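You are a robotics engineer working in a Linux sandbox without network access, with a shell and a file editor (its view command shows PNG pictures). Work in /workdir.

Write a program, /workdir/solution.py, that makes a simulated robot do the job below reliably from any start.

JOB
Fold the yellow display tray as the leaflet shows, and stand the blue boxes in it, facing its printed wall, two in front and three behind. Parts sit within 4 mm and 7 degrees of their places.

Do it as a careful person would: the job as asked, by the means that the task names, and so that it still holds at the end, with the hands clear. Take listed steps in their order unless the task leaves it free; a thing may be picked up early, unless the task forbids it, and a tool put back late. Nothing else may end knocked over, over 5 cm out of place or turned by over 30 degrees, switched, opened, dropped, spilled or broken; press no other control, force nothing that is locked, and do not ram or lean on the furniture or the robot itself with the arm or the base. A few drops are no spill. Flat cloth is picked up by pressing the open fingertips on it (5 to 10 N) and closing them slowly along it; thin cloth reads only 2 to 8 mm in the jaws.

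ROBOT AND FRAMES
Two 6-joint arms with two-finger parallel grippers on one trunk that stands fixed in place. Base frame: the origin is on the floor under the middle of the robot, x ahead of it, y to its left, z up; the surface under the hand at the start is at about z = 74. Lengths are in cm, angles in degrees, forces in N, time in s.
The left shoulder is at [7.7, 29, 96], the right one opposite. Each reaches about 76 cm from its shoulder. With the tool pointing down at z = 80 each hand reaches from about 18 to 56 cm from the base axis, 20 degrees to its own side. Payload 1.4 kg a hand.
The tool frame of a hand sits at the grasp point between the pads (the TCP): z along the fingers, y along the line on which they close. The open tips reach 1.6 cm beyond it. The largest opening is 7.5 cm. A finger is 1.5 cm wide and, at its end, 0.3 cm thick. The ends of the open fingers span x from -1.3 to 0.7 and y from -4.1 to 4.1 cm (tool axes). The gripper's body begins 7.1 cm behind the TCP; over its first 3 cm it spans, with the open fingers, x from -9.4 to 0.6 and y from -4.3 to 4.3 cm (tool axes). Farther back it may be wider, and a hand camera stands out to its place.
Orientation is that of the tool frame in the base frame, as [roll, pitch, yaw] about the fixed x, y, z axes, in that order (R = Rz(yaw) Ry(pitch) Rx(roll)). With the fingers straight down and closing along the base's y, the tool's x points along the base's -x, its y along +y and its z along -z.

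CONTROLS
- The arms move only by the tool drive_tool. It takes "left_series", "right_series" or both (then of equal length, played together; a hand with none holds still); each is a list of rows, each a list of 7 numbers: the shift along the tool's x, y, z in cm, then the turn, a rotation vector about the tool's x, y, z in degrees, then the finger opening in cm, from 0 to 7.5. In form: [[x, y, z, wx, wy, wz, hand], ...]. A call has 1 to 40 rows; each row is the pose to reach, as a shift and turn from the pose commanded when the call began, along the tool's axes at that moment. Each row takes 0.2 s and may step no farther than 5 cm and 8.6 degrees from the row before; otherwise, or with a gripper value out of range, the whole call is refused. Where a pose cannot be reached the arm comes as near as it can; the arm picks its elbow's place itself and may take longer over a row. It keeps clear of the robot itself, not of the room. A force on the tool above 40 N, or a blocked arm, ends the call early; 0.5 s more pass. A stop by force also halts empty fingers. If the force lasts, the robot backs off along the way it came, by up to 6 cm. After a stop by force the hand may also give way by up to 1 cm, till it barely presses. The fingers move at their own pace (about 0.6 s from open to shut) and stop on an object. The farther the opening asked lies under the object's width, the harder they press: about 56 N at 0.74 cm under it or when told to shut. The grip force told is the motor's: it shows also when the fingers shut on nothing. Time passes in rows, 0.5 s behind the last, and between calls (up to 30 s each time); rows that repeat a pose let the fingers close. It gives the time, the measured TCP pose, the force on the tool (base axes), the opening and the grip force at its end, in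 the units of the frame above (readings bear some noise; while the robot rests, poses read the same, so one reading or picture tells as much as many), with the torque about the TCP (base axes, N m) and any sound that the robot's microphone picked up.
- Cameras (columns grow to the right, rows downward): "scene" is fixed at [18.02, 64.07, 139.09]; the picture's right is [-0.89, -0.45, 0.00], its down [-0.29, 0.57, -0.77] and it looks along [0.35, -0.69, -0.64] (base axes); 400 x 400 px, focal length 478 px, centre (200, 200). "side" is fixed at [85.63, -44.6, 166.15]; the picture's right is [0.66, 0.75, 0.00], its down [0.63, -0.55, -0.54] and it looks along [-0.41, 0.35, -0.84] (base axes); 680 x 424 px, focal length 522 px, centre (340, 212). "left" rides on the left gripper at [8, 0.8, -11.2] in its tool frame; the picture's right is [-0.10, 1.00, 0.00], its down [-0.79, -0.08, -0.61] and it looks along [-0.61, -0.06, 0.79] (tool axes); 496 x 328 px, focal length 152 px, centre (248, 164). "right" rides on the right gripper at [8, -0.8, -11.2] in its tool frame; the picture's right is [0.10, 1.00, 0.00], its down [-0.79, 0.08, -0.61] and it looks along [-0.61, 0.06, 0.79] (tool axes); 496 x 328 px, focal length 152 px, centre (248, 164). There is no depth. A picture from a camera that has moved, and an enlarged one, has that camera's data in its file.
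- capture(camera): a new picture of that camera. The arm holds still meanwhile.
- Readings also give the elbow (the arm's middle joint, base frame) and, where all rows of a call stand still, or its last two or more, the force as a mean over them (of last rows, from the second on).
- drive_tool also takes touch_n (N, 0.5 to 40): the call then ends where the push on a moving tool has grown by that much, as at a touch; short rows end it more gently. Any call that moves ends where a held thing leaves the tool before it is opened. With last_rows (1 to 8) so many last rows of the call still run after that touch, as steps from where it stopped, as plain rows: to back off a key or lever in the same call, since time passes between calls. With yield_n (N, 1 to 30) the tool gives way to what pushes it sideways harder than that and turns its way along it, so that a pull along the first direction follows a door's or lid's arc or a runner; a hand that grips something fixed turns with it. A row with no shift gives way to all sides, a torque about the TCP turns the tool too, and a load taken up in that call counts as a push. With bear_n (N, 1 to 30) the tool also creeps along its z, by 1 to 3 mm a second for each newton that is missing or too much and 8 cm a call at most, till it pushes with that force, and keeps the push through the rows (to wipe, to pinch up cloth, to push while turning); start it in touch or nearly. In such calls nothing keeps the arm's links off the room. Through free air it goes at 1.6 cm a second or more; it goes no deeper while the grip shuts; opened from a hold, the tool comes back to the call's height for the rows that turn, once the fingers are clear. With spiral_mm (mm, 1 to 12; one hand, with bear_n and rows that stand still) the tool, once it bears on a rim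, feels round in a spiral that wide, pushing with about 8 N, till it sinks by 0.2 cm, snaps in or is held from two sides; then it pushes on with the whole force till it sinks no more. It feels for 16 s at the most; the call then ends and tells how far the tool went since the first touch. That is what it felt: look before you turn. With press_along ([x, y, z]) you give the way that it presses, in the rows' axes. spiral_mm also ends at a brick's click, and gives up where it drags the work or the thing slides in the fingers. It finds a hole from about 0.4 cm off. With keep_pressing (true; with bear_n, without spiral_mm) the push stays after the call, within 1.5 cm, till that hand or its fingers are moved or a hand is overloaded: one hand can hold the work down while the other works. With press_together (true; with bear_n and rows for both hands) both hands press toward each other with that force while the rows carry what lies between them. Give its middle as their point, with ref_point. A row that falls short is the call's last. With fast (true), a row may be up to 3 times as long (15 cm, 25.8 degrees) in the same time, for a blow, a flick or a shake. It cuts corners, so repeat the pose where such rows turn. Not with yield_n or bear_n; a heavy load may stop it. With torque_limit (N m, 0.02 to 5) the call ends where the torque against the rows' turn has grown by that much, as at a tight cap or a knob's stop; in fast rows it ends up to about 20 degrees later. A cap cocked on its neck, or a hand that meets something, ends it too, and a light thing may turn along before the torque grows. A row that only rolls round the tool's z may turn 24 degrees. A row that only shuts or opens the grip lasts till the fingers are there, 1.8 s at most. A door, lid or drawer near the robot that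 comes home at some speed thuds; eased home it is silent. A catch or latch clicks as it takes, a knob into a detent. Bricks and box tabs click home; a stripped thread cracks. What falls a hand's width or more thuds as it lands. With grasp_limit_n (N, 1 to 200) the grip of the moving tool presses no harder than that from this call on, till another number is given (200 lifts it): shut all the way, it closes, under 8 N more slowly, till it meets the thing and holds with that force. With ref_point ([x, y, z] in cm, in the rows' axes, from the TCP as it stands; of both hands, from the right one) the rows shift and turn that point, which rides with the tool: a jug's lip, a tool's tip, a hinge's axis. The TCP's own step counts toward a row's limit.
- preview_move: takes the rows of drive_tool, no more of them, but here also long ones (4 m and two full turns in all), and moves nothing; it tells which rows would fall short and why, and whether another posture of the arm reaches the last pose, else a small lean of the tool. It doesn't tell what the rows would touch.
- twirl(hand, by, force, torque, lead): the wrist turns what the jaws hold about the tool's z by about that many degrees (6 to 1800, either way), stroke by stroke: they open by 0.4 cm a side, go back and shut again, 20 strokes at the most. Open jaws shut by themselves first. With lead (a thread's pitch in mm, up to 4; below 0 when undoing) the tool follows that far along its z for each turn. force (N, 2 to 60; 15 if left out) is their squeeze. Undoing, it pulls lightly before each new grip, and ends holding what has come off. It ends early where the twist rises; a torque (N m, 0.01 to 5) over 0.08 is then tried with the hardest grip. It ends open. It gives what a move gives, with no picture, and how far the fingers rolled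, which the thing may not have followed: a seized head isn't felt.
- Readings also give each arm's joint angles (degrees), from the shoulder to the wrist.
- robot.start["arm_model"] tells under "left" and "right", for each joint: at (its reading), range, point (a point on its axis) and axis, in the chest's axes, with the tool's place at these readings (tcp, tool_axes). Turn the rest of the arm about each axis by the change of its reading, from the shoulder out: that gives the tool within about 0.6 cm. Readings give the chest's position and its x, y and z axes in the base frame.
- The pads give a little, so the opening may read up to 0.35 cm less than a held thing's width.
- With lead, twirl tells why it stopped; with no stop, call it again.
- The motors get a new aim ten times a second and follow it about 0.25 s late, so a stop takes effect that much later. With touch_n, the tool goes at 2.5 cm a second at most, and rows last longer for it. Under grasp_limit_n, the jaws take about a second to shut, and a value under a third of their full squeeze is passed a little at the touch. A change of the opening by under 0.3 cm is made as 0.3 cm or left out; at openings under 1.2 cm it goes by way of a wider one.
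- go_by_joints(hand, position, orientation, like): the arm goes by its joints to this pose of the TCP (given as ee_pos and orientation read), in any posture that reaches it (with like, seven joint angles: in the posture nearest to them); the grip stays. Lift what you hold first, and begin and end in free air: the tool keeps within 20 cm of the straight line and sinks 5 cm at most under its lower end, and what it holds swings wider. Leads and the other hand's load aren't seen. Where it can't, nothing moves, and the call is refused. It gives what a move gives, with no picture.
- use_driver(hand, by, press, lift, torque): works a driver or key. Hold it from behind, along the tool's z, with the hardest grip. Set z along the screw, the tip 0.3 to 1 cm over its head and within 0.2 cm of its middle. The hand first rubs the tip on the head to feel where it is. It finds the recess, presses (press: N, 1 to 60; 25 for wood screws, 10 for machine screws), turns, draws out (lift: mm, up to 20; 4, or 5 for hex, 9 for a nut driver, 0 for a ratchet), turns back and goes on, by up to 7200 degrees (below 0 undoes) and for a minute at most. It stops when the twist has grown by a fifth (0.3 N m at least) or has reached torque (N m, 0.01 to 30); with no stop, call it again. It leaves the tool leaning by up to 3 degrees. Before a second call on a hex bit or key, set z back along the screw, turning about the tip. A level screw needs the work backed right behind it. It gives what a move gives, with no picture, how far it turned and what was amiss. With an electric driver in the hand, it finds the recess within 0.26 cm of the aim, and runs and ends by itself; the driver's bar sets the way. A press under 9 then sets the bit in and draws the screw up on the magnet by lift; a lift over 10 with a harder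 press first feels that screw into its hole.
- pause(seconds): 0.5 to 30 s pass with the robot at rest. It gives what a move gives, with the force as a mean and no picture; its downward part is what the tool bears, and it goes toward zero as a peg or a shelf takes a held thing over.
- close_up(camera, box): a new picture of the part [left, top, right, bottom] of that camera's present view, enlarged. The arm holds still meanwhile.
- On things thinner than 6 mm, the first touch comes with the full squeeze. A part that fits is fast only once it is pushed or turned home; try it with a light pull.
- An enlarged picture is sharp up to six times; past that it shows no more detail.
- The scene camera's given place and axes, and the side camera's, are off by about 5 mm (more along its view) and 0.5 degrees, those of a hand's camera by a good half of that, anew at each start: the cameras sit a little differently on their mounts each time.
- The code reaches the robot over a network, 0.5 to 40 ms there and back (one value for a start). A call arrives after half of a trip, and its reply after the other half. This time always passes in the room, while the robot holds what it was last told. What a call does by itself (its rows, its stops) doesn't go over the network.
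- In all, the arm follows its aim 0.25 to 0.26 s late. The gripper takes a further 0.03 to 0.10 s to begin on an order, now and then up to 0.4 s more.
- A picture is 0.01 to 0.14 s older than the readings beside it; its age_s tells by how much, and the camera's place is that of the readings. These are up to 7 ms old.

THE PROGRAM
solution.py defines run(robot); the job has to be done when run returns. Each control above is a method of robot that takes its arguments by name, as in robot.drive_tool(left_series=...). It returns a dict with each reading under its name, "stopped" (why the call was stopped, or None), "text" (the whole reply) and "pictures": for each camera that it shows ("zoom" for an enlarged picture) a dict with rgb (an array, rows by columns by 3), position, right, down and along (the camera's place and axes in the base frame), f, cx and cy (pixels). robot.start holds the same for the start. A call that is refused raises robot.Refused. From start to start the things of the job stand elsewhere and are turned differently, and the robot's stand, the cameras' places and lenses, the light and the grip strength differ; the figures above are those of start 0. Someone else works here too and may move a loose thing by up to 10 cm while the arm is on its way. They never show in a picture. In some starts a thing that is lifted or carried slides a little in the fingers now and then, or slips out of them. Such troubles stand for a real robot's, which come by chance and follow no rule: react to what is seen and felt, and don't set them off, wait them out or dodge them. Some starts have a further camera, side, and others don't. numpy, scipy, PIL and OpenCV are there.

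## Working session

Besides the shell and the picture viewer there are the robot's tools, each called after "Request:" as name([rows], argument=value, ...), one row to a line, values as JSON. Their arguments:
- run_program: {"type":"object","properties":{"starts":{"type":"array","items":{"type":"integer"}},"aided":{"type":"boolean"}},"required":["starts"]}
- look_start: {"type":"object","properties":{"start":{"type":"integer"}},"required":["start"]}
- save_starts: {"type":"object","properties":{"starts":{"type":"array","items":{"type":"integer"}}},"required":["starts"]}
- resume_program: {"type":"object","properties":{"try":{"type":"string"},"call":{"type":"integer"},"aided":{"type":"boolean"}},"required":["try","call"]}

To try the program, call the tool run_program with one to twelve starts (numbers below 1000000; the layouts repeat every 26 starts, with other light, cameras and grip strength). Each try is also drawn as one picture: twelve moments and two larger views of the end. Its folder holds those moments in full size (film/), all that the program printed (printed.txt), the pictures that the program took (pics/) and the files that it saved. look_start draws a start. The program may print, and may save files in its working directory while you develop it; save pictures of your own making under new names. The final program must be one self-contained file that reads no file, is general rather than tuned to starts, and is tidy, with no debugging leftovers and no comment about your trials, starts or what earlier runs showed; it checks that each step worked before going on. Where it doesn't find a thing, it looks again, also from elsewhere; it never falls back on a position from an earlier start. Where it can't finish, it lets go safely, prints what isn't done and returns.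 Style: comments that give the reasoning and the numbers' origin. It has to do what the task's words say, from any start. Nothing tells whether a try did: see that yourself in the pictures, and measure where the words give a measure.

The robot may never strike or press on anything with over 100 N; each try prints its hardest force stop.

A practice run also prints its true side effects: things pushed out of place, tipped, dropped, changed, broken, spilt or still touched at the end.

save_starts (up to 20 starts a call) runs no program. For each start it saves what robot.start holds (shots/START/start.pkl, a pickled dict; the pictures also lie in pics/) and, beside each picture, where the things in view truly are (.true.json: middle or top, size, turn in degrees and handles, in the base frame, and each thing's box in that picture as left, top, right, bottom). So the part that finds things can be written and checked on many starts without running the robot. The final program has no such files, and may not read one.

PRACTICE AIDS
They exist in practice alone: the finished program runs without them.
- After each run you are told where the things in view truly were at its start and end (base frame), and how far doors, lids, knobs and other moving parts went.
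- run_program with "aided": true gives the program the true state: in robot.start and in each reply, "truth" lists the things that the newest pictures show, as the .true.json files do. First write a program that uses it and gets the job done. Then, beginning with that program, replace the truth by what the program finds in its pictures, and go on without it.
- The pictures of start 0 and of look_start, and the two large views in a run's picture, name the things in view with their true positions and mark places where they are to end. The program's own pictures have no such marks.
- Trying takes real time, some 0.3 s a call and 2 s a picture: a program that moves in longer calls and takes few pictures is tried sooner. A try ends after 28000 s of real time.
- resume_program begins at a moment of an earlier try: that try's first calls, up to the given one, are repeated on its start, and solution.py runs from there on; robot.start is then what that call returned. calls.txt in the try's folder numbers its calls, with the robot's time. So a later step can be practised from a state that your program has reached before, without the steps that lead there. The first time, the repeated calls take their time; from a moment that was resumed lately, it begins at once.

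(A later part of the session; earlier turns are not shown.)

```bash
cd /workdir && cat prog/p1.py
```

```text
"""Fold the yellow display tray as the leaflet shows and stand the five blue boxes in it.

The arms first calibrate themselves on the flat blank, whose outline is known. They set the
boxes aside, slide the blank to where both wrists can roll over it, and follow the leaflet:
long walls, ears, end walls, inner walls till the tabs click, three boxes behind, two in front.
Each step begins with a fresh look, is checked by sight, touch or sound, and is done again
where it fell short.

Units are cm, degrees and N. In the tray's own frame X runs along its length to the robot's
right, Y away from the robot and Z up from the table; sx and sy (+1 or -1) name its sides.
"""
import contextlib
import itertools
import re
from collections import namedtuple

import cv2
import numpy as np
from scipy.optimize import least_squares
from scipy.spatial.distance import cdist
from scipy.spatial.transform import Rotation

X, Y, Z = np.eye(3)
SIDES = (1, -1)
TABLE_Z = 74.0
STAND = (15.7, 86.0)  # x and z of the front edge of the beam that bears the arms (preview_move)

# The blank, measured in rectified pictures.
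CARD = 0.25                      # thickness
WALL_Y, WALL = 6.9, 5.37         # a long wall's crease, and its height
EAR_X = 11.0                     # an ear's crease
END_X = (11.3, 16.65, 17.35)     # the creases of an end: outer wall, its top, inner wall
END_TIP = 22.5                   # the inner wall's free edge

BOX = np.array([5.4, 3.6, 8.2])
# The leaflet's view from above, in its order: the row at the back, then the one in front.
PLACES = [(6.65, 3.05), (0, 3.05), (-6.65, 3.05), (3.33, -3.05), (-3.33, -3.05)]


class Trouble(Exception):
    """A step did not go as planned."""


# ---------------------------------------------------------------- geometry

def rot(axis, angle):
    x, y, z = np.asarray(axis, float) / np.linalg.norm(axis)
    k, t = np.array([[0, -z, y], [z, 0, -x], [-y, x, 0]]), np.radians(angle)
    return np.eye(3) + np.sin(t) * k + (1 - np.cos(t)) * k @ k


def from_rotvec(vector):
    return Rotation.from_rotvec(vector, degrees=True).as_matrix()


def rotvec(R):
    return Rotation.from_matrix(R).as_rotvec(degrees=True)


def sin(angle):
    return np.sin(np.radians(angle))


def cos(angle):
    return np.cos(np.radians(angle))


def wrap(angle, period=360.0):
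    return (angle + period / 2) % period - period / 2


def turn_between(axis, a, b):
    """The turn about a unit axis that takes a toward b."""
    return np.degrees(np.arctan2(np.linalg.det([axis, a, b]), a @ b - (a @ axis) * (b @ axis)))


def facing(heading, tilt=0.0, roll=0.0):
    """Tool axes with the fingers down and the jaws across the heading. The camera looks along
    the heading; tilt swings the tips that way, and roll swings them to its left."""
    return rot(Z, heading) @ rot(X, roll) @ rot(Y, -tilt) @ np.diag([-1.0, 1.0, -1.0])


# ---------------------------------------------------------------- the arms

TIP = np.array([0.1, 0.0, 1.6])  # the point between the fingers' ends, from the TCP


class Pose(namedtuple("Pose", "p R gap load", defaults=(0.0, np.zeros(6)))):
    """Where the fingertips are to be, the opening, and the force and moment (N cm) that they
    are to exert there."""

    def raised(self, by):
        return self._replace(p=self.p + by * Z)

    def toward(self, other, t):
        return Pose(self.p + t * (other.p - self.p),
                    from_rotvec(t * rotvec(other.R @ self.R.T)) @ self.R,
                    other.gap, self.load + t * (other.load - self.load))


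class Chain:
    """An arm's kinematics up to the fingertips, from robot.start["arm_model"]."""

    JOINTS = [0, 1, 3, 4, 5, 6]  # the model's third joint is fixed

    def __init__(self, model, chest):
        self.q0 = np.array(model["at"])[self.JOINTS]
        self.limits = np.array(model["range"])[self.JOINTS]
        self.points = np.array(model["point"])[self.JOINTS] + chest
        self.axes = np.array(model["axis"])[self.JOINTS]
        self.axes /= np.linalg.norm(self.axes, axis=1)[:, None]
        self.R = Rotation.from_matrix(np.array(model["tool_axes"]).T).as_matrix()
        self.tip = np.array(model["tcp"]) + chest + self.R @ TIP

    def forward(self, q):
        """The tips' place, the tool's axes, and a point on and the direction of each joint."""
        R, t, points, axes = np.eye(3), np.zeros(3), [], []
        turns = from_rotvec(self.axes * (q - self.q0)[:, None])
        for point, axis, turn in zip(self.points, self.axes, turns):
            points.append(R @ point + t)
            axes.append(R @ axis)
            t = t + R @ (point - turn @ point)
            R = R @ turn
        return R @ self.tip + t, R @ self.R, np.array(points), np.array(axes)

    def estimate(self, p, R):
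        """Joint angles in closed form: joints two to four are parallel, the last two cross."""
        a, c, n = self.axes, self.points, self.axes[1]
        D = R @ self.R.T
        wrist0 = c[5] + a[5] * (a[5] @ (c[4] - c[5]))
        wrist = p + D @ (wrist0 - self.tip) - c[0]
        d0 = turn_between(a[0], wrist0 - c[0], wrist)
        D, wrist = rot(a[0], -d0) @ D, c[0] + rot(a[0], -d0) @ wrist
        now = turn_between(a[4], n, a[5])
        d4 = np.sign(now) * np.degrees(np.arccos(np.clip(n @ D @ a[5], -1, 1))) - now
        pitch = turn_between(n, rot(a[4], d4) @ a[5], D @ a[5])
        d5 = turn_between(a[5], a[4], rot(a[4], -d4) @ rot(n, -pitch) @ D @ a[4])
        upper, fore = c[2] - c[1], c[3] - c[2]
        span = wrist - rot(n, pitch) @ (wrist0 - c[3]) - c[1]
        bent = (span @ span - upper @ upper - fore @ fore) / (
            2 * np.linalg.norm(upper) * np.linalg.norm(fore))
        now = turn_between(n, upper, fore)
        d2 = np.sign(now) * np.degrees(np.arccos(np.clip(bent, -1, 1))) - now
        d1 = turn_between(n, upper + rot(n, d2) @ fore, span)
        d3 = pitch - d1 - d2
        return wrap(self.q0 + [d0, d1, d2 * np.sign(n @ a[2]), d3 * np.sign(n @ a[3]), d4, d5])

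    def inverse(self, p, R):
        """Joint angles, and the degrees left to the nearest stop (below 0: out of reach)."""
        q = self.estimate(p, R)
        for _ in range(6):
            p1, R1, points, axes = self.forward(q)
            miss = np.r_[p - p1, 20 * np.radians(rotvec(R @ R1.T))]  # 20 cm: the hand's length
            if not 0.01 < np.linalg.norm(miss) < 2:
                break
            J = np.vstack([np.cross(axes, p1 - points).T, 20 * axes.T])
            q = q + np.degrees(np.linalg.solve(J.T @ J + np.eye(6), J.T @ miss))
        room = min((q - self.limits[:, 0]).min(), (self.limits[:, 1] - q).min())
        return q, room if np.linalg.norm(miss) < 0.1 else -1.0


def hand_balls(pose):
    """Balls (x, y, z, radius) that cover the fingers, the gripper and its camera."""
    finger = [(0.1, 1.1, 0.5), (-0.2, 0, 0.7), (-0.5, -1.5, 1), (-0.6, -3.3, 1.2),
              (-2.2, -3.6, 1), (-0.9, -5.5, 1.5), (-3.5, -5.7, 1.5), (-6, -6.6, 1.2)]
    balls = [(x, s * (pose.gap + r) / 2, z, r) for s in SIDES for x, z, r in finger]
    balls += [(x, y, -8.6, 1.9) for x in (-7.9, -5.5, -3.2, -0.9) for y in (-2.9, 0, 2.9)]
    balls += [(-4.3, 0, z, 3.2) for z in (-12, -14.5, -17)] + [(-8.3, 0, -11.3, 2.2)]
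    balls += [(x, 0, -12.3, 1) for x in (0, 2, 4, 6)] + [(8.3, 0, -11.7, 2)]
    balls = np.array(balls)
    return np.c_[(balls[:, :3] - TIP) @ pose.R.T + pose.p, balls[:, 3]]


def clearance(a, b):
    """The least distance between two sets of balls."""
    apart = np.linalg.norm(a[:, None, :3] - b[None, :, :3], axis=2)
    return (apart - a[:, None, 3] - b[None, :, 3]).min()


def off_stand(pose):
    balls = hand_balls(pose)
    return (np.linalg.norm(np.maximum(balls[:, ::2] - STAND, 0), axis=1) - balls[:, 3]).min()


class Arm:
    """One arm: what it reads, how that differs from the truth, and what it was last told."""

    # Measured on the arms, joint by joint: how far friction leaves the reading behind the
    # command, and play the link behind the reading (degrees); the sag under the hand's weight
    # that the reading misses (degrees a cm of lever); and the stiffness (N cm a radian).
    FRICTION = np.array([0.2, 0.7, 0.6, 0.5, 0.35, 0.35])
    PLAY = np.array([0.165, 0.03, 0, 0.035, 0.083, 0])
    SAG = np.array([0, 0.022, 0, 0.056, 0.085, 0])
    STIFFNESS = np.array([8000.0, 8000, 8000, 1000, 1000, 1000])
    MIDDLE = np.array([45.0, 0.0, TABLE_Z])  # the stand's lean is reckoned about this point

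    def __init__(self, name, start):
        self.name = name
        self.sx = 1 if name == "right" else -1
        self.chain = Chain(start["arm_model"][name], np.array(start["chest position"]))
        # Joint offsets (6), the stand's shift and lean (3 + 3), the camera's on its mount (3 + 3).
        self.errors = np.zeros(18)
        self.sense = np.zeros(6)  # the way that each joint last moved
        self.trim = np.zeros(6)   # what Body.settle added to the command; it fades with motion
        self.read(start)
        self.restart(self.reading._replace(gap=float(np.clip(self.width, 0, 7.5))))

    def read(self, reply):
        R = Rotation.from_euler("xyz", reply[self.name + "_orientation"], degrees=True).as_matrix()
        self.width = reply[self.name + "_grip_width"]
        self.reading = Pose(np.array(reply[self.name + "_ee_pos"]) + R @ TIP, R, self.width)
        q = np.array(reply[self.name + "_joint angles"])[Chain.JOINTS]
        self.rounding = self.reading.p - self.chain.forward(q)[0]
        self.q = q - self.PLAY * self.sense

    def restart(self, sent):
        """Go on from where the arm is, after a call that ended at this commanded pose."""
        self.sent, self.aim, self.aim_q = sent, self.now._replace(gap=sent.gap), self.q
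        self.trim *= 0

    def sag(self, q):
        p, R, points, axes = self.chain.forward(q)
        weight_at = p + R @ [-3.5, 0, -15]
        return self.SAG * (np.cross(Z, weight_at - points) * axes).sum(1)

    def pose_at(self, q, rounding=0.0):
        """Where the fingertips truly are at these joint readings."""
        q = q + self.errors[:6]
        p, R = self.chain.forward(q + self.sag(q))[:2]
        lean = from_rotvec(self.errors[9:12])
        return Pose(self.MIDDLE + lean @ (p - self.MIDDLE) + self.errors[6:9] + rounding, lean @ R)

    @property
    def now(self):
        return self.pose_at(self.q, self.rounding)._replace(gap=self.width)

    def solve(self, pose):
        """The joint readings for a true pose, and their room as Chain.inverse gives it."""
        back = from_rotvec(self.errors[9:12]).T
        p = self.MIDDLE + back @ (pose.p - self.errors[6:9] - self.MIDDLE)
        q, room = self.chain.inverse(p, back @ pose.R)
        q = q - self.sag(q) - self.errors[:6]
        limits = self.chain.limits
        return q, min(room, (q - limits[:, 0]).min(), (limits[:, 1] - q).min())

    def reaches(self, *poses, room=4.0):
        return all(self.solve(pose)[1] >= room and off_stand(pose) > 2.0 for pose in poses)

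    def command(self, q, pose):
        """What to tell the soft joints so that they get to q and exert the pose's load."""
        self.sense = np.clip(self.sense + (q - self.aim_q) / 0.1, -1, 1)
        self.trim *= np.exp(-np.abs(q - self.aim_q).max() / 10)
        self.aim, self.aim_q = pose, q
        p, _, points, axes = self.chain.forward(q + self.errors[:6])
        torques = np.cross(axes, p - points) @ pose.load[:3] + axes @ pose.load[3:]
        lead = (self.FRICTION + self.PLAY) * self.sense + np.degrees(torques / self.STIFFNESS)
        return Pose(*self.chain.forward(q + lead + self.trim)[:2], pose.gap)

    def balls(self, q, gap):
        """Balls that cover the hand, the wrist, the forearm and the upper arm."""
        _, _, c, axes = self.chain.forward(q + self.errors[:6])
        c = c + self.errors[6:9]
        links = [[*(c[4] + 1.5 * np.sign(axes[4] @ (c[4] - c[3])) * axes[4]), 3.7],
                 [*(c[3] + c[4]) / 2, 3.5]]
        links += [[*(c[3] + t * (c[2] - c[3])), 4.2] for t in np.linspace(0, 1, 8)]
        links += [[*(c[1] + t * (c[2] - c[1])), 4.8] for t in np.linspace(0, 1, 7)]
        return np.vstack([hand_balls(self.pose_at(q)._replace(gap=gap)), links])


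class Body:
    """Both arms, moved in true coordinates."""

    def __init__(self, robot):
        self.robot = robot
        self.arms = {1: Arm("right", robot.start), -1: Arm("left", robot.start)}
        self.heard = ""

    def take(self, reply):
        for arm in self.arms.values():
            if arm.name + "_ee_pos" in reply:
                arm.read(reply)
        self.heard += str(reply.get("heard") or "")
        return reply

    def move(self, paths, step=1.0, turn=5.0, grip=None):
        """Lead each arm of paths through its poses, by at most step cm, turn degrees and
        2 N a row. Nothing moves unless all of it is in reach and the arms stay apart."""
        arms = list(paths)
        rows = [[arm.aim for arm in arms]]
        for goals in zip(*paths.values()):
            pairs = list(zip(rows[-1], goals))
            count = max(max(np.linalg.norm(b.p - a.p) / step,
                            np.linalg.norm(rotvec(b.R @ a.R.T)) / turn,
                            np.linalg.norm((b.load - a.load) / [2, 2, 2, 30, 30, 30]))
                        for a, b in pairs)
            count = max(1, int(np.ceil(count - 1e-6)))
            rows += [[a.toward(b, k / count) for a, b in pairs] for k in range(1, count + 1)]
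        balls = {arm: arm.balls(arm.aim_q, arm.aim.gap) for arm in self.arms.values()}
        plan, least = [], min(0.3, clearance(*balls.values()) - 0.3)
        for row in rows[1:]:
            solved = [arm.solve(pose) for arm, pose in zip(arms, row)]
            if min(room for _, room in solved) < 0:
                raise Trouble("a pose is out of reach")
            plan.append([(arm, q, pose) for arm, (q, _), pose in zip(arms, solved, row)])
            balls.update({arm: arm.balls(q, pose.gap) for arm, q, pose in plan[-1]})
            if clearance(*balls.values()) < least:
                raise Trouble("the arms would meet")
        self.send(arms, [[arm.command(q, pose) for arm, q, pose in row] for row in plan], grip)

    def send(self, arms, rows, grip):
        """Play commanded poses, cut to drive_tool's limits of 5 cm, 8.6 degrees and 40 rows."""
        while rows:
            fine = [[arm.sent for arm in arms]]
            for row in rows:
                pairs = list(zip(fine[-1], row))
                count = 1 + int(max(max(np.linalg.norm(b.p - a.p) / 4.6,
                                        np.linalg.norm(rotvec(b.R @ a.R.T)) / 8.4)
                                    for a, b in pairs))
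                fine += [[a.toward(b, k / count) for a, b in pairs] for k in range(1, count + 1)]
            rows = fine[1:]
            # A call's turn stays below half a circle, where a rotation vector would flip.
            batch = list(itertools.takewhile(
                lambda row: all(np.linalg.norm(rotvec(arm.sent.R.T @ pose.R)) < 150
                                for arm, pose in zip(arms, row)), rows[:40]))
            call = {} if grip is None else {"grasp_limit_n": grip}
            for arm, poses in zip(arms, zip(*batch)):
                p0, R0 = arm.sent[:2]
                call[arm.name + "_series"] = [
                    [float(v) for v in (*(R0.T @ (p - R @ TIP - p0) + TIP), *rotvec(R0.T @ R), gap)]
                    for p, R, gap, _ in poses]
                arm.sent = poses[-1]
            reply = self.take(self.robot.drive_tool(**call))
            why, short = reply.get("stopped"), re.search(r"out of reach.*?row (\d+)", reply["text"])
            if not (why or short):
                rows = rows[len(batch):]
                continue
            if not why:  # back off a little, or the robot would refuse the next move too
                *done, last = batch[:int(short[1])]
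                for arm, pose in zip(arms, last):
                    arm.sent = pose
                self.send(arms, done[:-5:-1], None)
                for arm in arms:
                    arm.restart(arm.sent)
                raise Trouble("the robot fell short of a pose")
            # A stop makes both hands' measured poses their commanded ones.
            idle = [arm for arm in self.arms.values() if arm not in arms]
            held = [arm.sent for arm in idle]
            arms = arms + idle
            for arm in arms:
                arm.sent = arm.reading._replace(gap=arm.sent.gap)
            if "left the tool" not in why:
                for arm in arms:
                    arm.restart(arm.sent)
                raise Trouble(why)
            # Card that slides in the jaws ends a call too. Go on from that row, and give the
            # other hand its push back.
            rows = [row + held for row in rows[int(re.search(r"row (\d+)", why)[1]) - 1:]]

    def settle(self, arm, within):
        """Friction leaves the tips up to 5 mm off their aim: trim the command till they are within
        so many cm. A joint that has to turn back gets only part of the lead that its friction
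        needs, so that it creeps up to its angle and does not hunt."""
        for _ in range(7):
            now = arm.now
            if not within < np.abs(arm.aim.p - now.p).max() < 1.2:
                return
            change = arm.solve(now._replace(p=arm.aim.p))[0] - arm.solve(now)[0]
            back = change * arm.sense < -0.05 - arm.PLAY
            arm.sense[back] *= -1
            arm.trim += 0.9 * change - 0.9 * arm.FRICTION * arm.sense * back
            self.move({arm: [arm.aim]})

    def travel(self, goals, step=4.0):
        """Take empty hands through the air by the joints, so that no wrist winds past its stop,
        and never below the straight way's height. The last rows let the arm come to rest."""
        ends = {arm: arm.solve(goal) for arm, goal in goals.items()}
        if min(room for _, room in ends.values()) < 0:
            raise Trouble("a pose is out of reach")
        count = 1 + int(max(max(np.abs(q - arm.aim_q).max() / 7,
                                np.linalg.norm(goals[arm].p - arm.aim.p) / (0.85 * step))
                            for arm, (q, _) in ends.items()))
        paths = {arm: [] for arm in goals}
        for arm, goal in goals.items():
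            for t in np.arange(1, count) / count:
                pose = arm.pose_at(arm.aim_q + t * (ends[arm][0] - arm.aim_q))._replace(gap=goal.gap)
                level = pose.raised(max(0, arm.aim.toward(goal, t).p[2] - pose.p[2]))
                paths[arm].append(level if arm.reaches(level, room=0) else pose)
            paths[arm] += [goal] * 3
        self.move(paths, step, 8.0, grip=40)

    def look(self, arm):
        picture = self.take(self.robot.capture(camera=arm.name))["pictures"][arm.name]
        return View(picture, self, arm)
```

```bash
cd /workdir && cat prog/p2.py
```

```text
# ---------------------------------------------------------------- seeing

HIDDEN, PLAIN, GREEN, YELLOW, BLUE = range(5)  # what a pixel shows; the table is green
# What lies within and beyond a thing's edge, the surer first: bar codes and glare are plain too.
EDGES = {YELLOW: [([YELLOW], [GREEN, PLAIN])],
         BLUE: [([BLUE, PLAIN], [GREEN, YELLOW]), ([BLUE], [PLAIN])]}

CELL = 0.5  # the table is mapped in cells this wide, as far as the arms reach
MAP = np.stack(np.meshgrid(np.arange(14, 82, CELL), np.arange(-62, 56, CELL), [TABLE_Z],
                           indexing="ij"), -1)[:, :, 0]


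def cells(points):
    """The (column, row) of points in the table's map."""
    return (np.asarray(points)[..., 1::-1] - MAP[0, 0, 1::-1]) / CELL


def fill(shape, outlines):
    """A mask of the convex hulls of several sets of (column, row) points."""
    mask = np.zeros(shape[:2], np.uint8)
    for outline in outlines:
        hull = cv2.convexHull(np.round(np.clip(outline, -4000, 4000) * 16).astype(np.int32))
        cv2.fillConvexPoly(mask, hull, 1, shift=4)
    return mask


class View:
    """A picture with its camera's true place, and each pixel sorted by its colour."""

    def __init__(self, picture, body, arm=None):
        self.rgb = picture["rgb"].astype(np.float32)
        self.f, self.centre = picture["f"], np.array([picture["cx"], picture["cy"]]) - 0.5
        self.origin = np.array(picture["position"], float)
        axes = np.stack([picture["right"], picture["down"], picture["along"]], 1)
        self.axes = Rotation.from_matrix(axes).as_matrix()
        self.arm = arm
        if arm:
            self.q, self.rounding = arm.q, arm.rounding
            self.mount = (arm.reading.R.T @ (self.origin - arm.reading.p),
                          arm.reading.R.T @ self.axes)
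            self.place_camera()
        self.kind = self.sort_pixels(np.vstack([a.balls(a.q, a.width) for a in body.arms.values()]))

    def place_camera(self):
        self.hand, errors = self.arm.pose_at(self.q, self.rounding), self.arm.errors
        self.origin = self.hand.p + self.hand.R @ (self.mount[0] + errors[12:15])
        self.axes = self.hand.R @ from_rotvec(errors[15:18]) @ self.mount[1]

    def sort_pixels(self, robot_balls):
        """Colours are told by log(red / green) and log(blue / green), which shade leaves alone.
        In white light the table has (-0.2, -0.11); that gives each camera's colour cast."""
        height, width = self.rgb.shape[:2]
        grid = np.stack(np.meshgrid(np.arange(1.5, width, 4), np.arange(1.5, height, 4)), -1)
        rays = np.dstack([(grid - self.centre) / self.f, np.ones(grid.shape[:2])]) @ self.axes.T
        rays /= np.linalg.norm(rays, axis=2, keepdims=True)
        to_ball = robot_balls[:, :3] - self.origin
        tangent = (to_ball ** 2).sum(1) - (robot_balls[:, 3] + 0.15) ** 2
        apart = tangent > 16  # all but the balls round this very camera
        robot = (rays @ to_ball[apart].T > np.sqrt(tangent[apart])).any(2)
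        ground = self.origin + rays * (TABLE_Z - self.origin[2]) / np.minimum(rays[..., 2:], -1e-6)
        on_table = (np.abs(ground[..., :2] - [42, -8]) < [24, 36]).all(2) & ~robot
        robot, on_table = (cv2.resize(m.astype(np.float32), (width, height)) > 0.2
                           for m in (robot, on_table))

        smooth = cv2.GaussianBlur(self.rgb, (0, 0), 0.8) + 6
        red, blue = (np.log(smooth[..., i] / smooth[..., 1]) for i in (0, 2))
        table = on_table & (red < -0.08) & (np.abs(blue + 0.12) < 0.15)
        if table.sum() > 2000:
            red -= np.median(red[table]) + 0.2
            blue -= np.median(blue[table]) + 0.11
        kind = np.full((height, width), PLAIN, np.uint8)
        kind[(red + blue < -0.17) & (red < -0.06) & (np.abs(blue + 0.15) < 0.17)] = GREEN
        kind[(blue < -0.45) & (red > -0.05)] = YELLOW
        kind[(blue > 0.15) & (blue - red > 0.47)] = BLUE
        kind[robot | (smooth.max(2) < 30)] = HIDDEN
        return kind

    def depth(self, points):
        return (points - self.origin) @ self.axes[:, 2]

    def pixels(self, points):
        seen = (points - self.origin) @ self.axes
        return self.centre + self.f * seen[..., :2] / np.maximum(seen[..., 2:], 0.01)

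    def kind_at(self, pixels, kind=None):
        kind = self.kind if kind is None else kind
        u, v = np.moveaxis(np.round(pixels).astype(int), -1, 0)
        inside = (u >= 0) & (v >= 0) & (u < kind.shape[1]) & (v < kind.shape[0])
        return np.where(inside, kind[v * inside, u * inside], HIDDEN)

    def shadow(self, points):
        """Where the lines of sight through the points meet the table."""
        sight = points - self.origin
        return self.origin + sight * (TABLE_Z - self.origin[2]) / np.minimum(sight[..., 2:], -0.5)

    def silhouette(self, parts):
        return fill(self.kind.shape, [self.pixels(p) for p in parts if self.depth(p).min() > 1])

    def near_face(self, plate):
        """The corners of a card's face that is turned this way; its cut edges are grey."""
        return np.arange(int((plate[1] - plate[0]) @ (self.origin - plate[0]) > 0), len(plate), 2)

    def outline(self, parts, colour):
        """Points every 4 pixels along the outline of some convex parts: each as a mix of two
        corners (first, second, share), with its pixel and its outward normal."""
        found, first, faces = [np.zeros((0, 7))], 0, []
        for part in parts:
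            corner = self.pixels(part)
            shown = self.near_face(part) if colour == YELLOW else np.arange(len(part))
            faces.append(part[shown])
            hull = shown[cv2.convexHull(corner[shown].astype(np.float32), returnPoints=False)[:, 0]]
            for a, b in zip(hull, np.roll(hull, -1)) if self.depth(part).min() > 1 else ():
                run = corner[b] - corner[a]
                length = np.linalg.norm(run) + 1e-9
                normal = np.array([run[1], -run[0]]) / length
                normal *= np.sign(normal @ (corner[a] - corner[shown].mean(0)))
                share = np.arange(2.5, length - 2, max(4, length / 200))[:, None] / length
                one = np.ones_like(share)
                found.append(np.hstack([one * [first + a, first + b], share,
                                        corner[a] + share * run, one * normal]))
            first += len(part)
        found = np.vstack(found)
        for side in (-3, 3):
            found = found[self.kind_at(found[:, 3:5] + side * found[:, 5:]) != HIDDEN]
        u, v = np.round(found[:, 3:5] + 3 * found[:, 5:]).astype(int).T
        found = found[self.silhouette(faces)[v, u] == 0]
        return (found[:, 0].astype(int), found[:, 1].astype(int), found[:, 2:3],
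                found[:, 3:5], found[:, 5:])

    def edge_offsets(self, pixels, normals, colour, reach):
        """How far along each normal the colour ends, within reach pixels (else nan)."""
        steps = np.arange(-np.ceil(reach.max()) - 4, np.ceil(reach.max()) + 5)
        line = (pixels[:, None] + steps[:, None] * normals[:, None]).astype(np.float32)
        kind = self.kind_at(line)
        rgb = cv2.remap(self.rgb, line[..., 0], line[..., 1], cv2.INTER_LINEAR)
        ends = np.zeros((len(line), len(steps) - 8), bool)
        for within, beyond in EDGES[colour]:
            inside, outside = np.isin(kind, within), np.isin(kind, beyond)
            ends |= (inside[:, 2:-6] & inside[:, 3:-5] & ~inside[:, 4:-4] & outside[:, 6:-2]
                     & outside[:, 7:-1] & (np.abs(steps[4:-4]) <= reach[:, None])
                     & ~ends.any(1, keepdims=True))
        nearest = np.where(ends, np.abs(steps[4:-4]), np.inf).argmin(1)
        rgb = rgb[np.arange(len(rgb))[:, None], nearest[:, None] + np.arange(9)]
        # Sum up the thing's share of the pixels across the edge. It is measured square to the
        # background's colour, so that shadows and cut edges count for nothing.
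        own, behind = rgb[:, :2].mean(1), rgb[:, 7:].mean(1) + 1e-3
        probe = own - behind * ((own * behind).sum(1) / (behind * behind).sum(1))[:, None]
        share = (rgb[:, 2:7] * probe[:, None]).sum((1, 2)) / ((own * probe).sum(1) + 1e-3)
        return np.where(ends.any(1), steps[nearest + 2] - 0.5 + np.clip(share, 0, 5), np.nan)


Fit = namedtuple("Fit", "x covariance matched share")


def fit(shape, guess, spread, views, colour, reach=1.5, above=None):
    """Move shape(x), a list of convex parts, onto the edges of a colour in the views.

    x starts at guess and is held there as firmly as spread says. Edges are sought within reach
    cm at first, then ever closer, and only those higher than above. The result tells how many
    outline points met an edge, and which share of the visible ones that is."""
    x = np.array(guess, float)
    prior = 1 / np.asarray(spread, float) ** 2
    for radius in reach * np.array([1, 1, 0.7, 0.45, 0.25, 0, 0]):
        parts = shape(x)
        corners = np.vstack(parts)
        slopes = np.stack([np.vstack(shape(x + d)) - corners for d in 0.01 * np.eye(len(x))], -1)
        rows, tried = [np.zeros((0, len(x) + 2))], 0
        for view in views:
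            a, b, t, pixels, normals = view.outline(parts, colour)
            points = (1 - t) * corners[a] + t * corners[b]
            use = points[:, 2] > (-np.inf if above is None else TABLE_Z + above)
            if not use.any():
                continue
            depth = view.depth(points)
            span = np.maximum(radius * view.f / depth, 2.5)
            miss = view.edge_offsets(pixels, normals, colour, span)
            pull = np.c_[view.f * normals, -(normals * (pixels - view.centre)).sum(1)]
            moves = 100 * ((1 - t[..., None]) * slopes[a] + t[..., None] * slopes[b])
            J = np.einsum("ni,nik->nk", pull @ view.axes.T / depth[:, None], moves)
            rows.append(np.c_[J, miss, span][use & ~np.isnan(miss)])
            by_box = np.isnan(miss) & (view.kind_at(pixels + 3 * normals) == BLUE)
            tried += (use & ~by_box).sum()  # where a box is in the way, no edge can be asked for
        rows = np.vstack(rows)
        J, miss, span = rows[:, :-2], rows[:, -2], rows[:, -1]
        step = np.zeros(len(x))
        for tolerance in (1, 0.5, 0.3, 0.3):  # stray edges lose their weight
            weight = 1 / (1 + ((miss - J @ step) / (tolerance * span)) ** 2) * 2.5 / span
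            information = J.T @ (weight[:, None] * J) + np.diag(prior)
            step = np.linalg.solve(information, J.T @ (weight * miss) + prior * (guess - x))
        x = x + step
    matched = int((np.abs(miss - J @ step) < 1.5).sum())
    return Fit(x, np.linalg.inv(information), matched, matched / max(tried, 1))


# ---------------------------------------------------------------- the tray

def plate(outline):
    return np.array([(x, y, z) for x, y in outline for z in (0, CARD)], float)


def strip(x0, y0, x1, y1):
    return plate([(x0, -y0), (x0, y0), (x1, y1), (x1, -y1)])


def bend(points, axis, crease, angle):
    """Fold points up about a crease that lies across the given axis."""
    out, up = points[:, axis] - crease, points[:, 2] - CARD / 2
    points = points.copy()
    points[:, axis] = crease + out * cos(angle) - up * sin(angle)
    points[:, 2] = CARD / 2 + out * sin(angle) + up * cos(angle)
    return points


class Tray:
    """Where the tray lies and how far each crease is folded: x, y, yaw and twelve angles."""

    WALLS = {-1: 3, 1: 4}                                       # places in that state, by sy,
    EARS = {(1, -1): 5, (1, 1): 6, (-1, -1): 7, (-1, 1): 8}     # by (sx, sy)
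    ENDS = {1: [9, 10, 11], -1: [12, 13, 14]}                   # and by sx

    BASE = strip(-END_X[0], WALL_Y, END_X[0], WALL_Y)
    LONG_WALL = plate([(x, y) for x in (-EAR_X, EAR_X) for y in (WALL_Y, WALL_Y + WALL)])
    EAR = plate([(EAR_X, 7.25), (17.1, 7.25), (17.55, 7.75), (17.55, 10.45), (15, 11.8),
                 (EAR_X, 12.05)])
    END = [strip(END_X[0], 7.1, END_X[1], 7.1), strip(END_X[1], 6.7, END_X[2], 6.7),
           strip(END_X[2], 6.65, END_TIP, 6.25)]

    WORTH = np.array([0, -1, -1, 1, 0], np.float32)  # of covering a pixel, by its kind

    def __init__(self, state):
        self.state = np.r_[state, np.zeros(15 - len(state))]
        self.locked = np.zeros(15, bool)

    @property
    def yaw(self):
        return self.state[2]

    @property
    def R(self):
        return rot(Z, self.yaw)

    def point(self, local):
        return np.asarray(local, float) @ self.R.T + [*self.state[:2], TABLE_Z]

    def local(self, point):
        return (point - [*self.state[:2], TABLE_Z]) @ self.R

    def pose(self, sx, local):
        """A pose given for the right hand in the tray's frame, for the hand on side sx."""
        turn = self.R * [sx, 1, 1]
        return Pose(self.point(local.p * [sx, 1, 1]), turn @ local.R * [1, sx, 1], local.gap,
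                    np.r_[turn @ local.load[:3], sx * turn @ local.load[3:]])

    def end_parts(self, sx):
        """The outer wall, its top and the inner wall, in the tray's frame as if at its right."""
        parts = list(self.END)
        for i in (2, 1, 0):
            parts[i:] = [bend(p, 0, END_X[i], self.state[self.ENDS[sx][i]]) for p in parts[i:]]
        return parts

    def parts(self):
        parts = [self.BASE]
        for sy in SIDES:
            panels = [self.LONG_WALL] + [
                bend(self.EAR, 0, EAR_X, self.state[self.EARS[sx, sy]]) * [sx, 1, 1] for sx in SIDES]
            parts += [bend(p, 1, WALL_Y, self.state[self.WALLS[sy]]) * [1, sy, 1] for p in panels]
        parts += [p * [sx, 1, 1] for sx in SIDES for p in self.end_parts(sx)]
        R, middle = self.R, [*self.state[:2], TABLE_Z]
        return [p @ R.T + middle for p in parts]

    def search(self, views, turns):
        """Slide and turn the tray as it is folded to where it covers most yellow and least else."""
        half = 70  # cells from the tray's middle to beyond its farthest shadow
        maps = [np.pad(self.WORTH[view.kind_at(view.pixels(MAP))], half) for view in views]
        best = (-np.inf,)
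        for yaw in self.yaw + turns:
            parts = Tray(np.r_[self.state[:2], yaw, self.state[3:]]).parts()
            score = 0
            for view, seen in zip(views, maps):
                stamp = fill((2 * half + 1,) * 2,
                             [cells(view.shadow(p)) - cells(self.state[:2]) + half for p in parts])
                score = score + cv2.matchTemplate(seen, stamp.astype(np.float32), cv2.TM_CCORR)
            at = np.unravel_index(score.argmax(), score.shape)
            best = max(best, (score[at], *MAP[at][:2], yaw))
        self.state[:3] = best[1:]

    def variants(self):
        """For each group of creases that move the same panels: its places and angles to try."""
        for end in self.ENDS.values():
            yield end, list(itertools.product((0, 15, 32, 50, 70, 90), (0, 25, 50, 75), (0, 25, 55, 100)))
        for sy in SIDES:
            ears = [self.EARS[sx, sy] for sx in SIDES]
            yield [self.WALLS[sy]] + ears, [(wall, *pair) for wall in range(0, 101, 10)
                                            for pair in (self.state[ears], (-30, -30))]
        for ear in self.EARS.values():
            yield [ear], np.arange(-45, 91, 15)[:, None]
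        for crease in range(3, 15):
            yield [crease], self.state[crease] + np.array([[-10], [-6], [-3], [3], [6], [10]])

    def follow(self, views, worked=(), expected=()):
        """Update the state from views; returns whether they show the tray well. worked names the
        creases that were just moved, and expected the angles that they should have now."""
        guess, spread = self.state.copy(), np.r_[0.1, 0.1, 0.4, np.where(self.locked, 0.1, 2.0)[3:]]
        guess[list(worked)], spread[list(worked)] = expected, 6
        worths = [self.WORTH[view.kind] for view in views]

        def score(state):  # a crease that hardly shows keeps its guess: a change costs pixels
            parts = Tray(state).parts()
            cover = sum(np.vdot(worth, view.silhouette([p[view.near_face(p)] for p in parts]))
                        for worth, view in zip(worths, views))
            return cover - np.minimum(np.abs(state - guess), 20)[3:] @ (16 / spread[3:])

        elsewhere = Tray(guess)
        elsewhere.search(views, np.arange(-44, 45, 4))
        elsewhere.search(views, np.arange(-4, 5, 2))  # its shadow changes with its place
        starts = [(Tray(guess), spread[:3])]
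        if (np.abs(elsewhere.state - guess)[:3] > [0.8, 0.8, 3]).any():
            starts.append((elsewhere, [2, 2, 6]))
        fits = []
        for tray, leeway in starts:
            tray.state[:3] = fit(lambda x: Tray(np.r_[x, guess[3:]]).parts(), tray.state[:3],
                                 leeway, views, YELLOW).x
            for places, angles in tray.variants():
                trials = np.tile(tray.state, (1 + len(angles), 1))
                trials[1:, places] = angles
                tray.state = max(np.unique(np.where(self.locked, guess, trials), axis=0), key=score)
            fits.append(fit(lambda x: Tray(x).parts(), tray.state, spread, views, YELLOW, 0.8))
        found = fits[-1] if score(fits[-1].x) > 1.03 * score(fits[0].x) else fits[0]
        if found.matched < 40 or found.share < 0.55:
            return False
        # Untouched creases keep their angles unless the change is plain, so noise cannot add up.
        kept = self.locked | (spread == 2) & (np.abs(found.x - guess) < 8)
        self.state = np.where(kept, guess, found.x)
        return True


def blank_in_camera(view, tray):
    """The flat blank's place and axes in a view's camera frame, and a weight for their errors;
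    None if the view does not show it well."""
    tray = Tray(tray.state[:3])
    tray.search([view], np.arange(-15, 16, 3))
    middle, flat = tray.point((0, 0, 0)), tray.parts()
    found = fit(lambda x: [(p - middle) @ from_rotvec(x[3:]).T + middle + x[:3] for p in flat],
                np.zeros(6), [3, 3, 3, 6, 6, 6], [view], YELLOW, reach=3.5)
    if found.matched < 50 or found.share < 0.6:
        return None
    # Beyond the picture's own noise, the arm's model is good to about 0.5 mm and 0.1 degrees.
    covariance = found.covariance + np.diag([0.05] * 3 + [0.1] * 3) ** 2
    return (view.axes.T @ (middle + found.x[:3] - view.origin),
            view.axes.T @ from_rotvec(found.x[3:]) @ tray.R,
            np.linalg.inv(np.linalg.cholesky(covariance)))


def tip_pixel(views):
    """Where one hand's camera shows the shut fingers' end: the top of the wedge that stays dark
    while the background changes."""
    u, v = np.round(views[0].pixels(views[0].hand.p)).astype(int) - [14, 18]
    patch = np.percentile([view.rgb[v:v + 28, u:u + 29, 0] for view in views], 80, axis=0)
    bright, dark = np.median(patch), patch[-4:].min()
    finger = np.clip(2 * (bright - patch) / (bright - dark) - 0.5, 0, 1)
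    widths = np.minimum.accumulate(finger.sum(1)[::-1])[::-1]
    row = np.interp(2.5, widths, np.arange(28))  # half of the 5 pixels that the end is wide
    columns = finger[int(row):int(row) + 5].sum(0) + 1e-6
    return np.array([u + columns @ np.arange(29) / columns.sum(), v + row])


def calibrate(body, views, tray):
    """Find the errors of both arms that make all views agree on one blank lying on the table,
    and put the fingertips where their cameras see them. Returns whether the views agree."""
    arms = list(body.arms.values())
    sights = [(view, blank_in_camera(view, tray)) for view in views]
    sights = [(view, *sight) for view, sight in sights if sight]
    if min(sum(sight[0].arm is arm for sight in sights) for arm in arms) < 6:
        return False
    own_views = [[sight[0] for sight in sights if sight[0].arm is arm] for arm in arms]
    tips = [(own[0], tip_pixel(own)) for own in own_views]
    # The errors' likely sizes, from the robot's description.
    likely = np.tile([4] * 6 + [1.5] * 3 + [1, 1, 0.3] + [0.3] * 3 + [0.3] * 3, 2)

    def misses(x):
        for arm, errors in zip(arms, x[3:].reshape(2, -1)):
            arm.errors = errors.copy()
        out, blank = [], Tray(x[:3])
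        for view, p, R, weight in sights:
            view.place_camera()
            out.append(weight @ np.r_[view.origin + view.axes @ p - blank.point((0, 0, 0)),
                                      rotvec(view.axes @ R @ blank.R.T)])
        for view, pixel in tips:  # the edge that shows lies 0.4 cm toward the camera
            out.append((view.pixels(view.hand.p + 0.4 * view.hand.R[:, 0]) - pixel) / 0.5)
        return np.concatenate(out + [x[3:] / likely])

    start = np.concatenate([tray.state[:3]] + [arm.errors for arm in arms])
    x = least_squares(misses, least_squares(misses, start).x, loss="soft_l1", f_scale=2).x
    left = np.abs(misses(x)[:6 * len(sights)]).reshape(-1, 6).max(1)
    for view in views:
        view.place_camera()
    tray.state[:3] = x[:3]
    return (left > 5).sum() <= 1


# ---------------------------------------------------------------- the boxes

class Box:
    """A box's middle and axes: x along its printed faces, z toward its top."""

    CORNERS = np.array(list(itertools.product(SIDES, repeat=3)))
    INSIDE = np.array(list(itertools.product((-0.8, -0.3, 0.3, 0.8), repeat=3))) * BOX / 2
    NAME, NAME_Y = 4.0, -0.11  # the length of the name on its top, and where its ink is centred
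    POSTURES = (np.eye(3), rot(X, 90), rot(Y, 90))  # standing, on a face, on a narrow side

    def __init__(self, middle, R):
        self.middle, self.R = np.array(middle, float), R
        self.share = 0.0    # of its outline that met an edge when it was measured
        self.looks = 0      # how often a hand has looked at it from near by
        self.placings = 0   # how often it has been stood in the tray
        self.read = 0.0     # how many clear looks at its name agree on which way round it is

    @classmethod
    def resting(cls, spot, yaw, posture=POSTURES[0], floor=0.0):
        return cls([*spot[:2], TABLE_Z + floor + np.abs(posture[2]) @ BOX / 2],
                   rot(Z, yaw) @ posture)

    @property
    def yaw(self):
        return turn_between(Z, X, self.R[:, 0])

    @property
    def standing(self):
        return self.R[2, 2] > cos(12)

    def corners(self, margin=0.0):
        return self.middle + (self.CORNERS * (BOX / 2 + margin)) @ self.R.T

    def moved(self, x):
        box = Box(self.middle + x[:3], from_rotvec(x[3:]) @ self.R)
        box.read = self.read
        return box

    def distance(self, points):
        outside = np.abs((points - self.middle) @ self.R) - BOX / 2
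        return np.linalg.norm(np.maximum(outside, 0), axis=-1)

    def blue_share(self, view):
        """How much of the box's volume shows blue in a view, and how much shows at all."""
        kinds = view.kind_at(view.pixels(self.middle + self.INSIDE @ self.R.T))
        return (kinds == BLUE).mean(), (kinds != HIDDEN).mean()

    def best_views(self, views):
        """The four nearest views that show most of it."""
        return sorted(views, key=lambda view: np.prod(self.blue_share(view)) ** 2
                      / np.linalg.norm(view.origin - self.middle))[-4:]

    def measured(self, views, reach=1.5, above=None, lean=0.05):
        """This box moved onto its edges in the views, with the share of its outline that met
        one. It stays level on what it rests on, unless lean (degrees) frees it."""
        found = fit(lambda x: [self.moved(x).corners()], np.zeros(6),
                    [2, 2, lean / 10, lean, lean, 20], views, BLUE, reach, above)
        box = self.moved(found.x)
        sure = np.sqrt(np.diag(found.covariance))[:2].max() < 0.3 and found.matched >= 12
        box.share = found.share if sure else 0.0
        return box

    def whiteness(self, view, points):
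        """The red light from points given in the box's frame: blue card has hardly any."""
        pixels = view.pixels(self.middle + points @ self.R.T).astype(np.float32)
        return cv2.remap(view.rgb[..., 0], pixels[..., 0], pixels[..., 1], cv2.INTER_CUBIC)

    def by_name(self, view):
        """This box moved so that the white name lies along the middle of its top, and turned so
        that it reads from its -y side; None if the view does not show the name well."""
        box = self
        x, y = np.meshgrid(np.arange(-3, 3.01, 0.04), np.arange(-1.4, 1.41, 0.04))
        for band in (0.9, 0.6, 0.45):
            ink = box.whiteness(view, np.dstack([x, y, np.full_like(x, BOX[2] / 2)]))
            ink = cv2.morphologyEx(ink, cv2.MORPH_TOPHAT, np.ones((27, 1))) * (np.abs(y) < band)
            level = np.median(ink.max(0))
            inked = np.clip(3 * ink.max(0) / (level + 1) - 1, 0, 1)
            inked = cv2.morphologyEx(inked[None], cv2.MORPH_CLOSE, np.ones((1, 7)))[0]
            inked = np.r_[np.minimum.accumulate(inked[75::-1])[:0:-1], np.minimum.accumulate(inked[75:])]
            ink = np.maximum(ink - 0.2 * level, 0) * inked + 1e-9
            line = np.polyfit(x.ravel(), y.ravel(), 2, w=np.sqrt(ink.ravel()))
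            along = inked @ x[0] / (inked.sum() + 1e-9)
            box = box.moved(np.r_[box.R @ [along, np.average(y, weights=ink), 0],
                                  box.R[:, 2] * np.degrees(line[1] + 2 * line[0] * along)])
        height = np.sqrt(np.average((y - np.polyval(line, x)) ** 2, weights=ink))
        if level < 15 or abs(0.04 * inked.sum() - self.NAME) > 0.25 or height > 0.2:
            return None
        # The tall letters stand at both ends, so the line through the ink curves up there.
        box.read += np.clip(line[0] / 0.009, -1, 1)
        if box.read < 0:
            box.read, box.R = -box.read, box.R @ rot(Z, 180)
        return box.moved(np.r_[-self.NAME_Y * box.R[:, 1], 0, 0, 0])


def box_near(spot, views):
    """The box that best fits the edges about a spot, in any turn; standing if that fits well."""
    views = Box.resting(spot, 0).best_views(views)
    best = None
    for posture in Box.POSTURES:
        fits = [Box.resting(spot, yaw, posture).measured(views, 2.0) for yaw in range(-180, 0, 30)]
        box = max(fits, key=lambda box: box.share)
        if best is None or box.share > best.share + 0.1:
            best = box
        if best.share > 0.8:
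            break
    return best


def find_boxes(views, where, known, count):
    """Up to count boxes on the cells of the map named by where, other than the known ones.
    Each view votes on the space over the table: a box's volume is blue from all sides."""
    worth = np.array([0, -0.2, -1.5, -1, 1], np.float32)  # by the pixel's kind; print is plain
    space = MAP + np.array([0.9, 2.7, 4.5, 6.2, 7.6])[:, None, None, None] * Z
    pixels = [view.pixels(space) for view in views]
    found, where = [], where.copy()
    for _ in range(count + 4):
        taken = [box.corners(0.4) for box in known + found]
        votes = sum(worth[view.kind_at(at, view.kind * (1 - view.silhouette(taken)))]
                    for view, at in zip(views, pixels))
        tall, low = (cv2.blur(layer.mean(0), (7, 7)) for layer in (votes, votes[:2]))
        score = np.maximum(tall, 0.7 * low) * where
        if len(found) == count or score.max() < 0.25:
            break
        spot = MAP[np.unravel_index(score.argmax(), score.shape)]
        where &= np.linalg.norm(MAP - spot, axis=-1) > 3
        box = box_near(spot, views)
        if box.share > 0.55 and all(other.distance(box.middle) > 1.5 for other in known + found):
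            for view in box.best_views(views) if box.standing else ():
                named = box.by_name(view)
                if named:  # several views place it better than one, so take only which way it reads
                    box.read, box.R = named.read, box.R @ rot(Z, 180 * (named.R[:, 0] @ box.R[:, 0] < 0))
            found.append(box)
    return found
```

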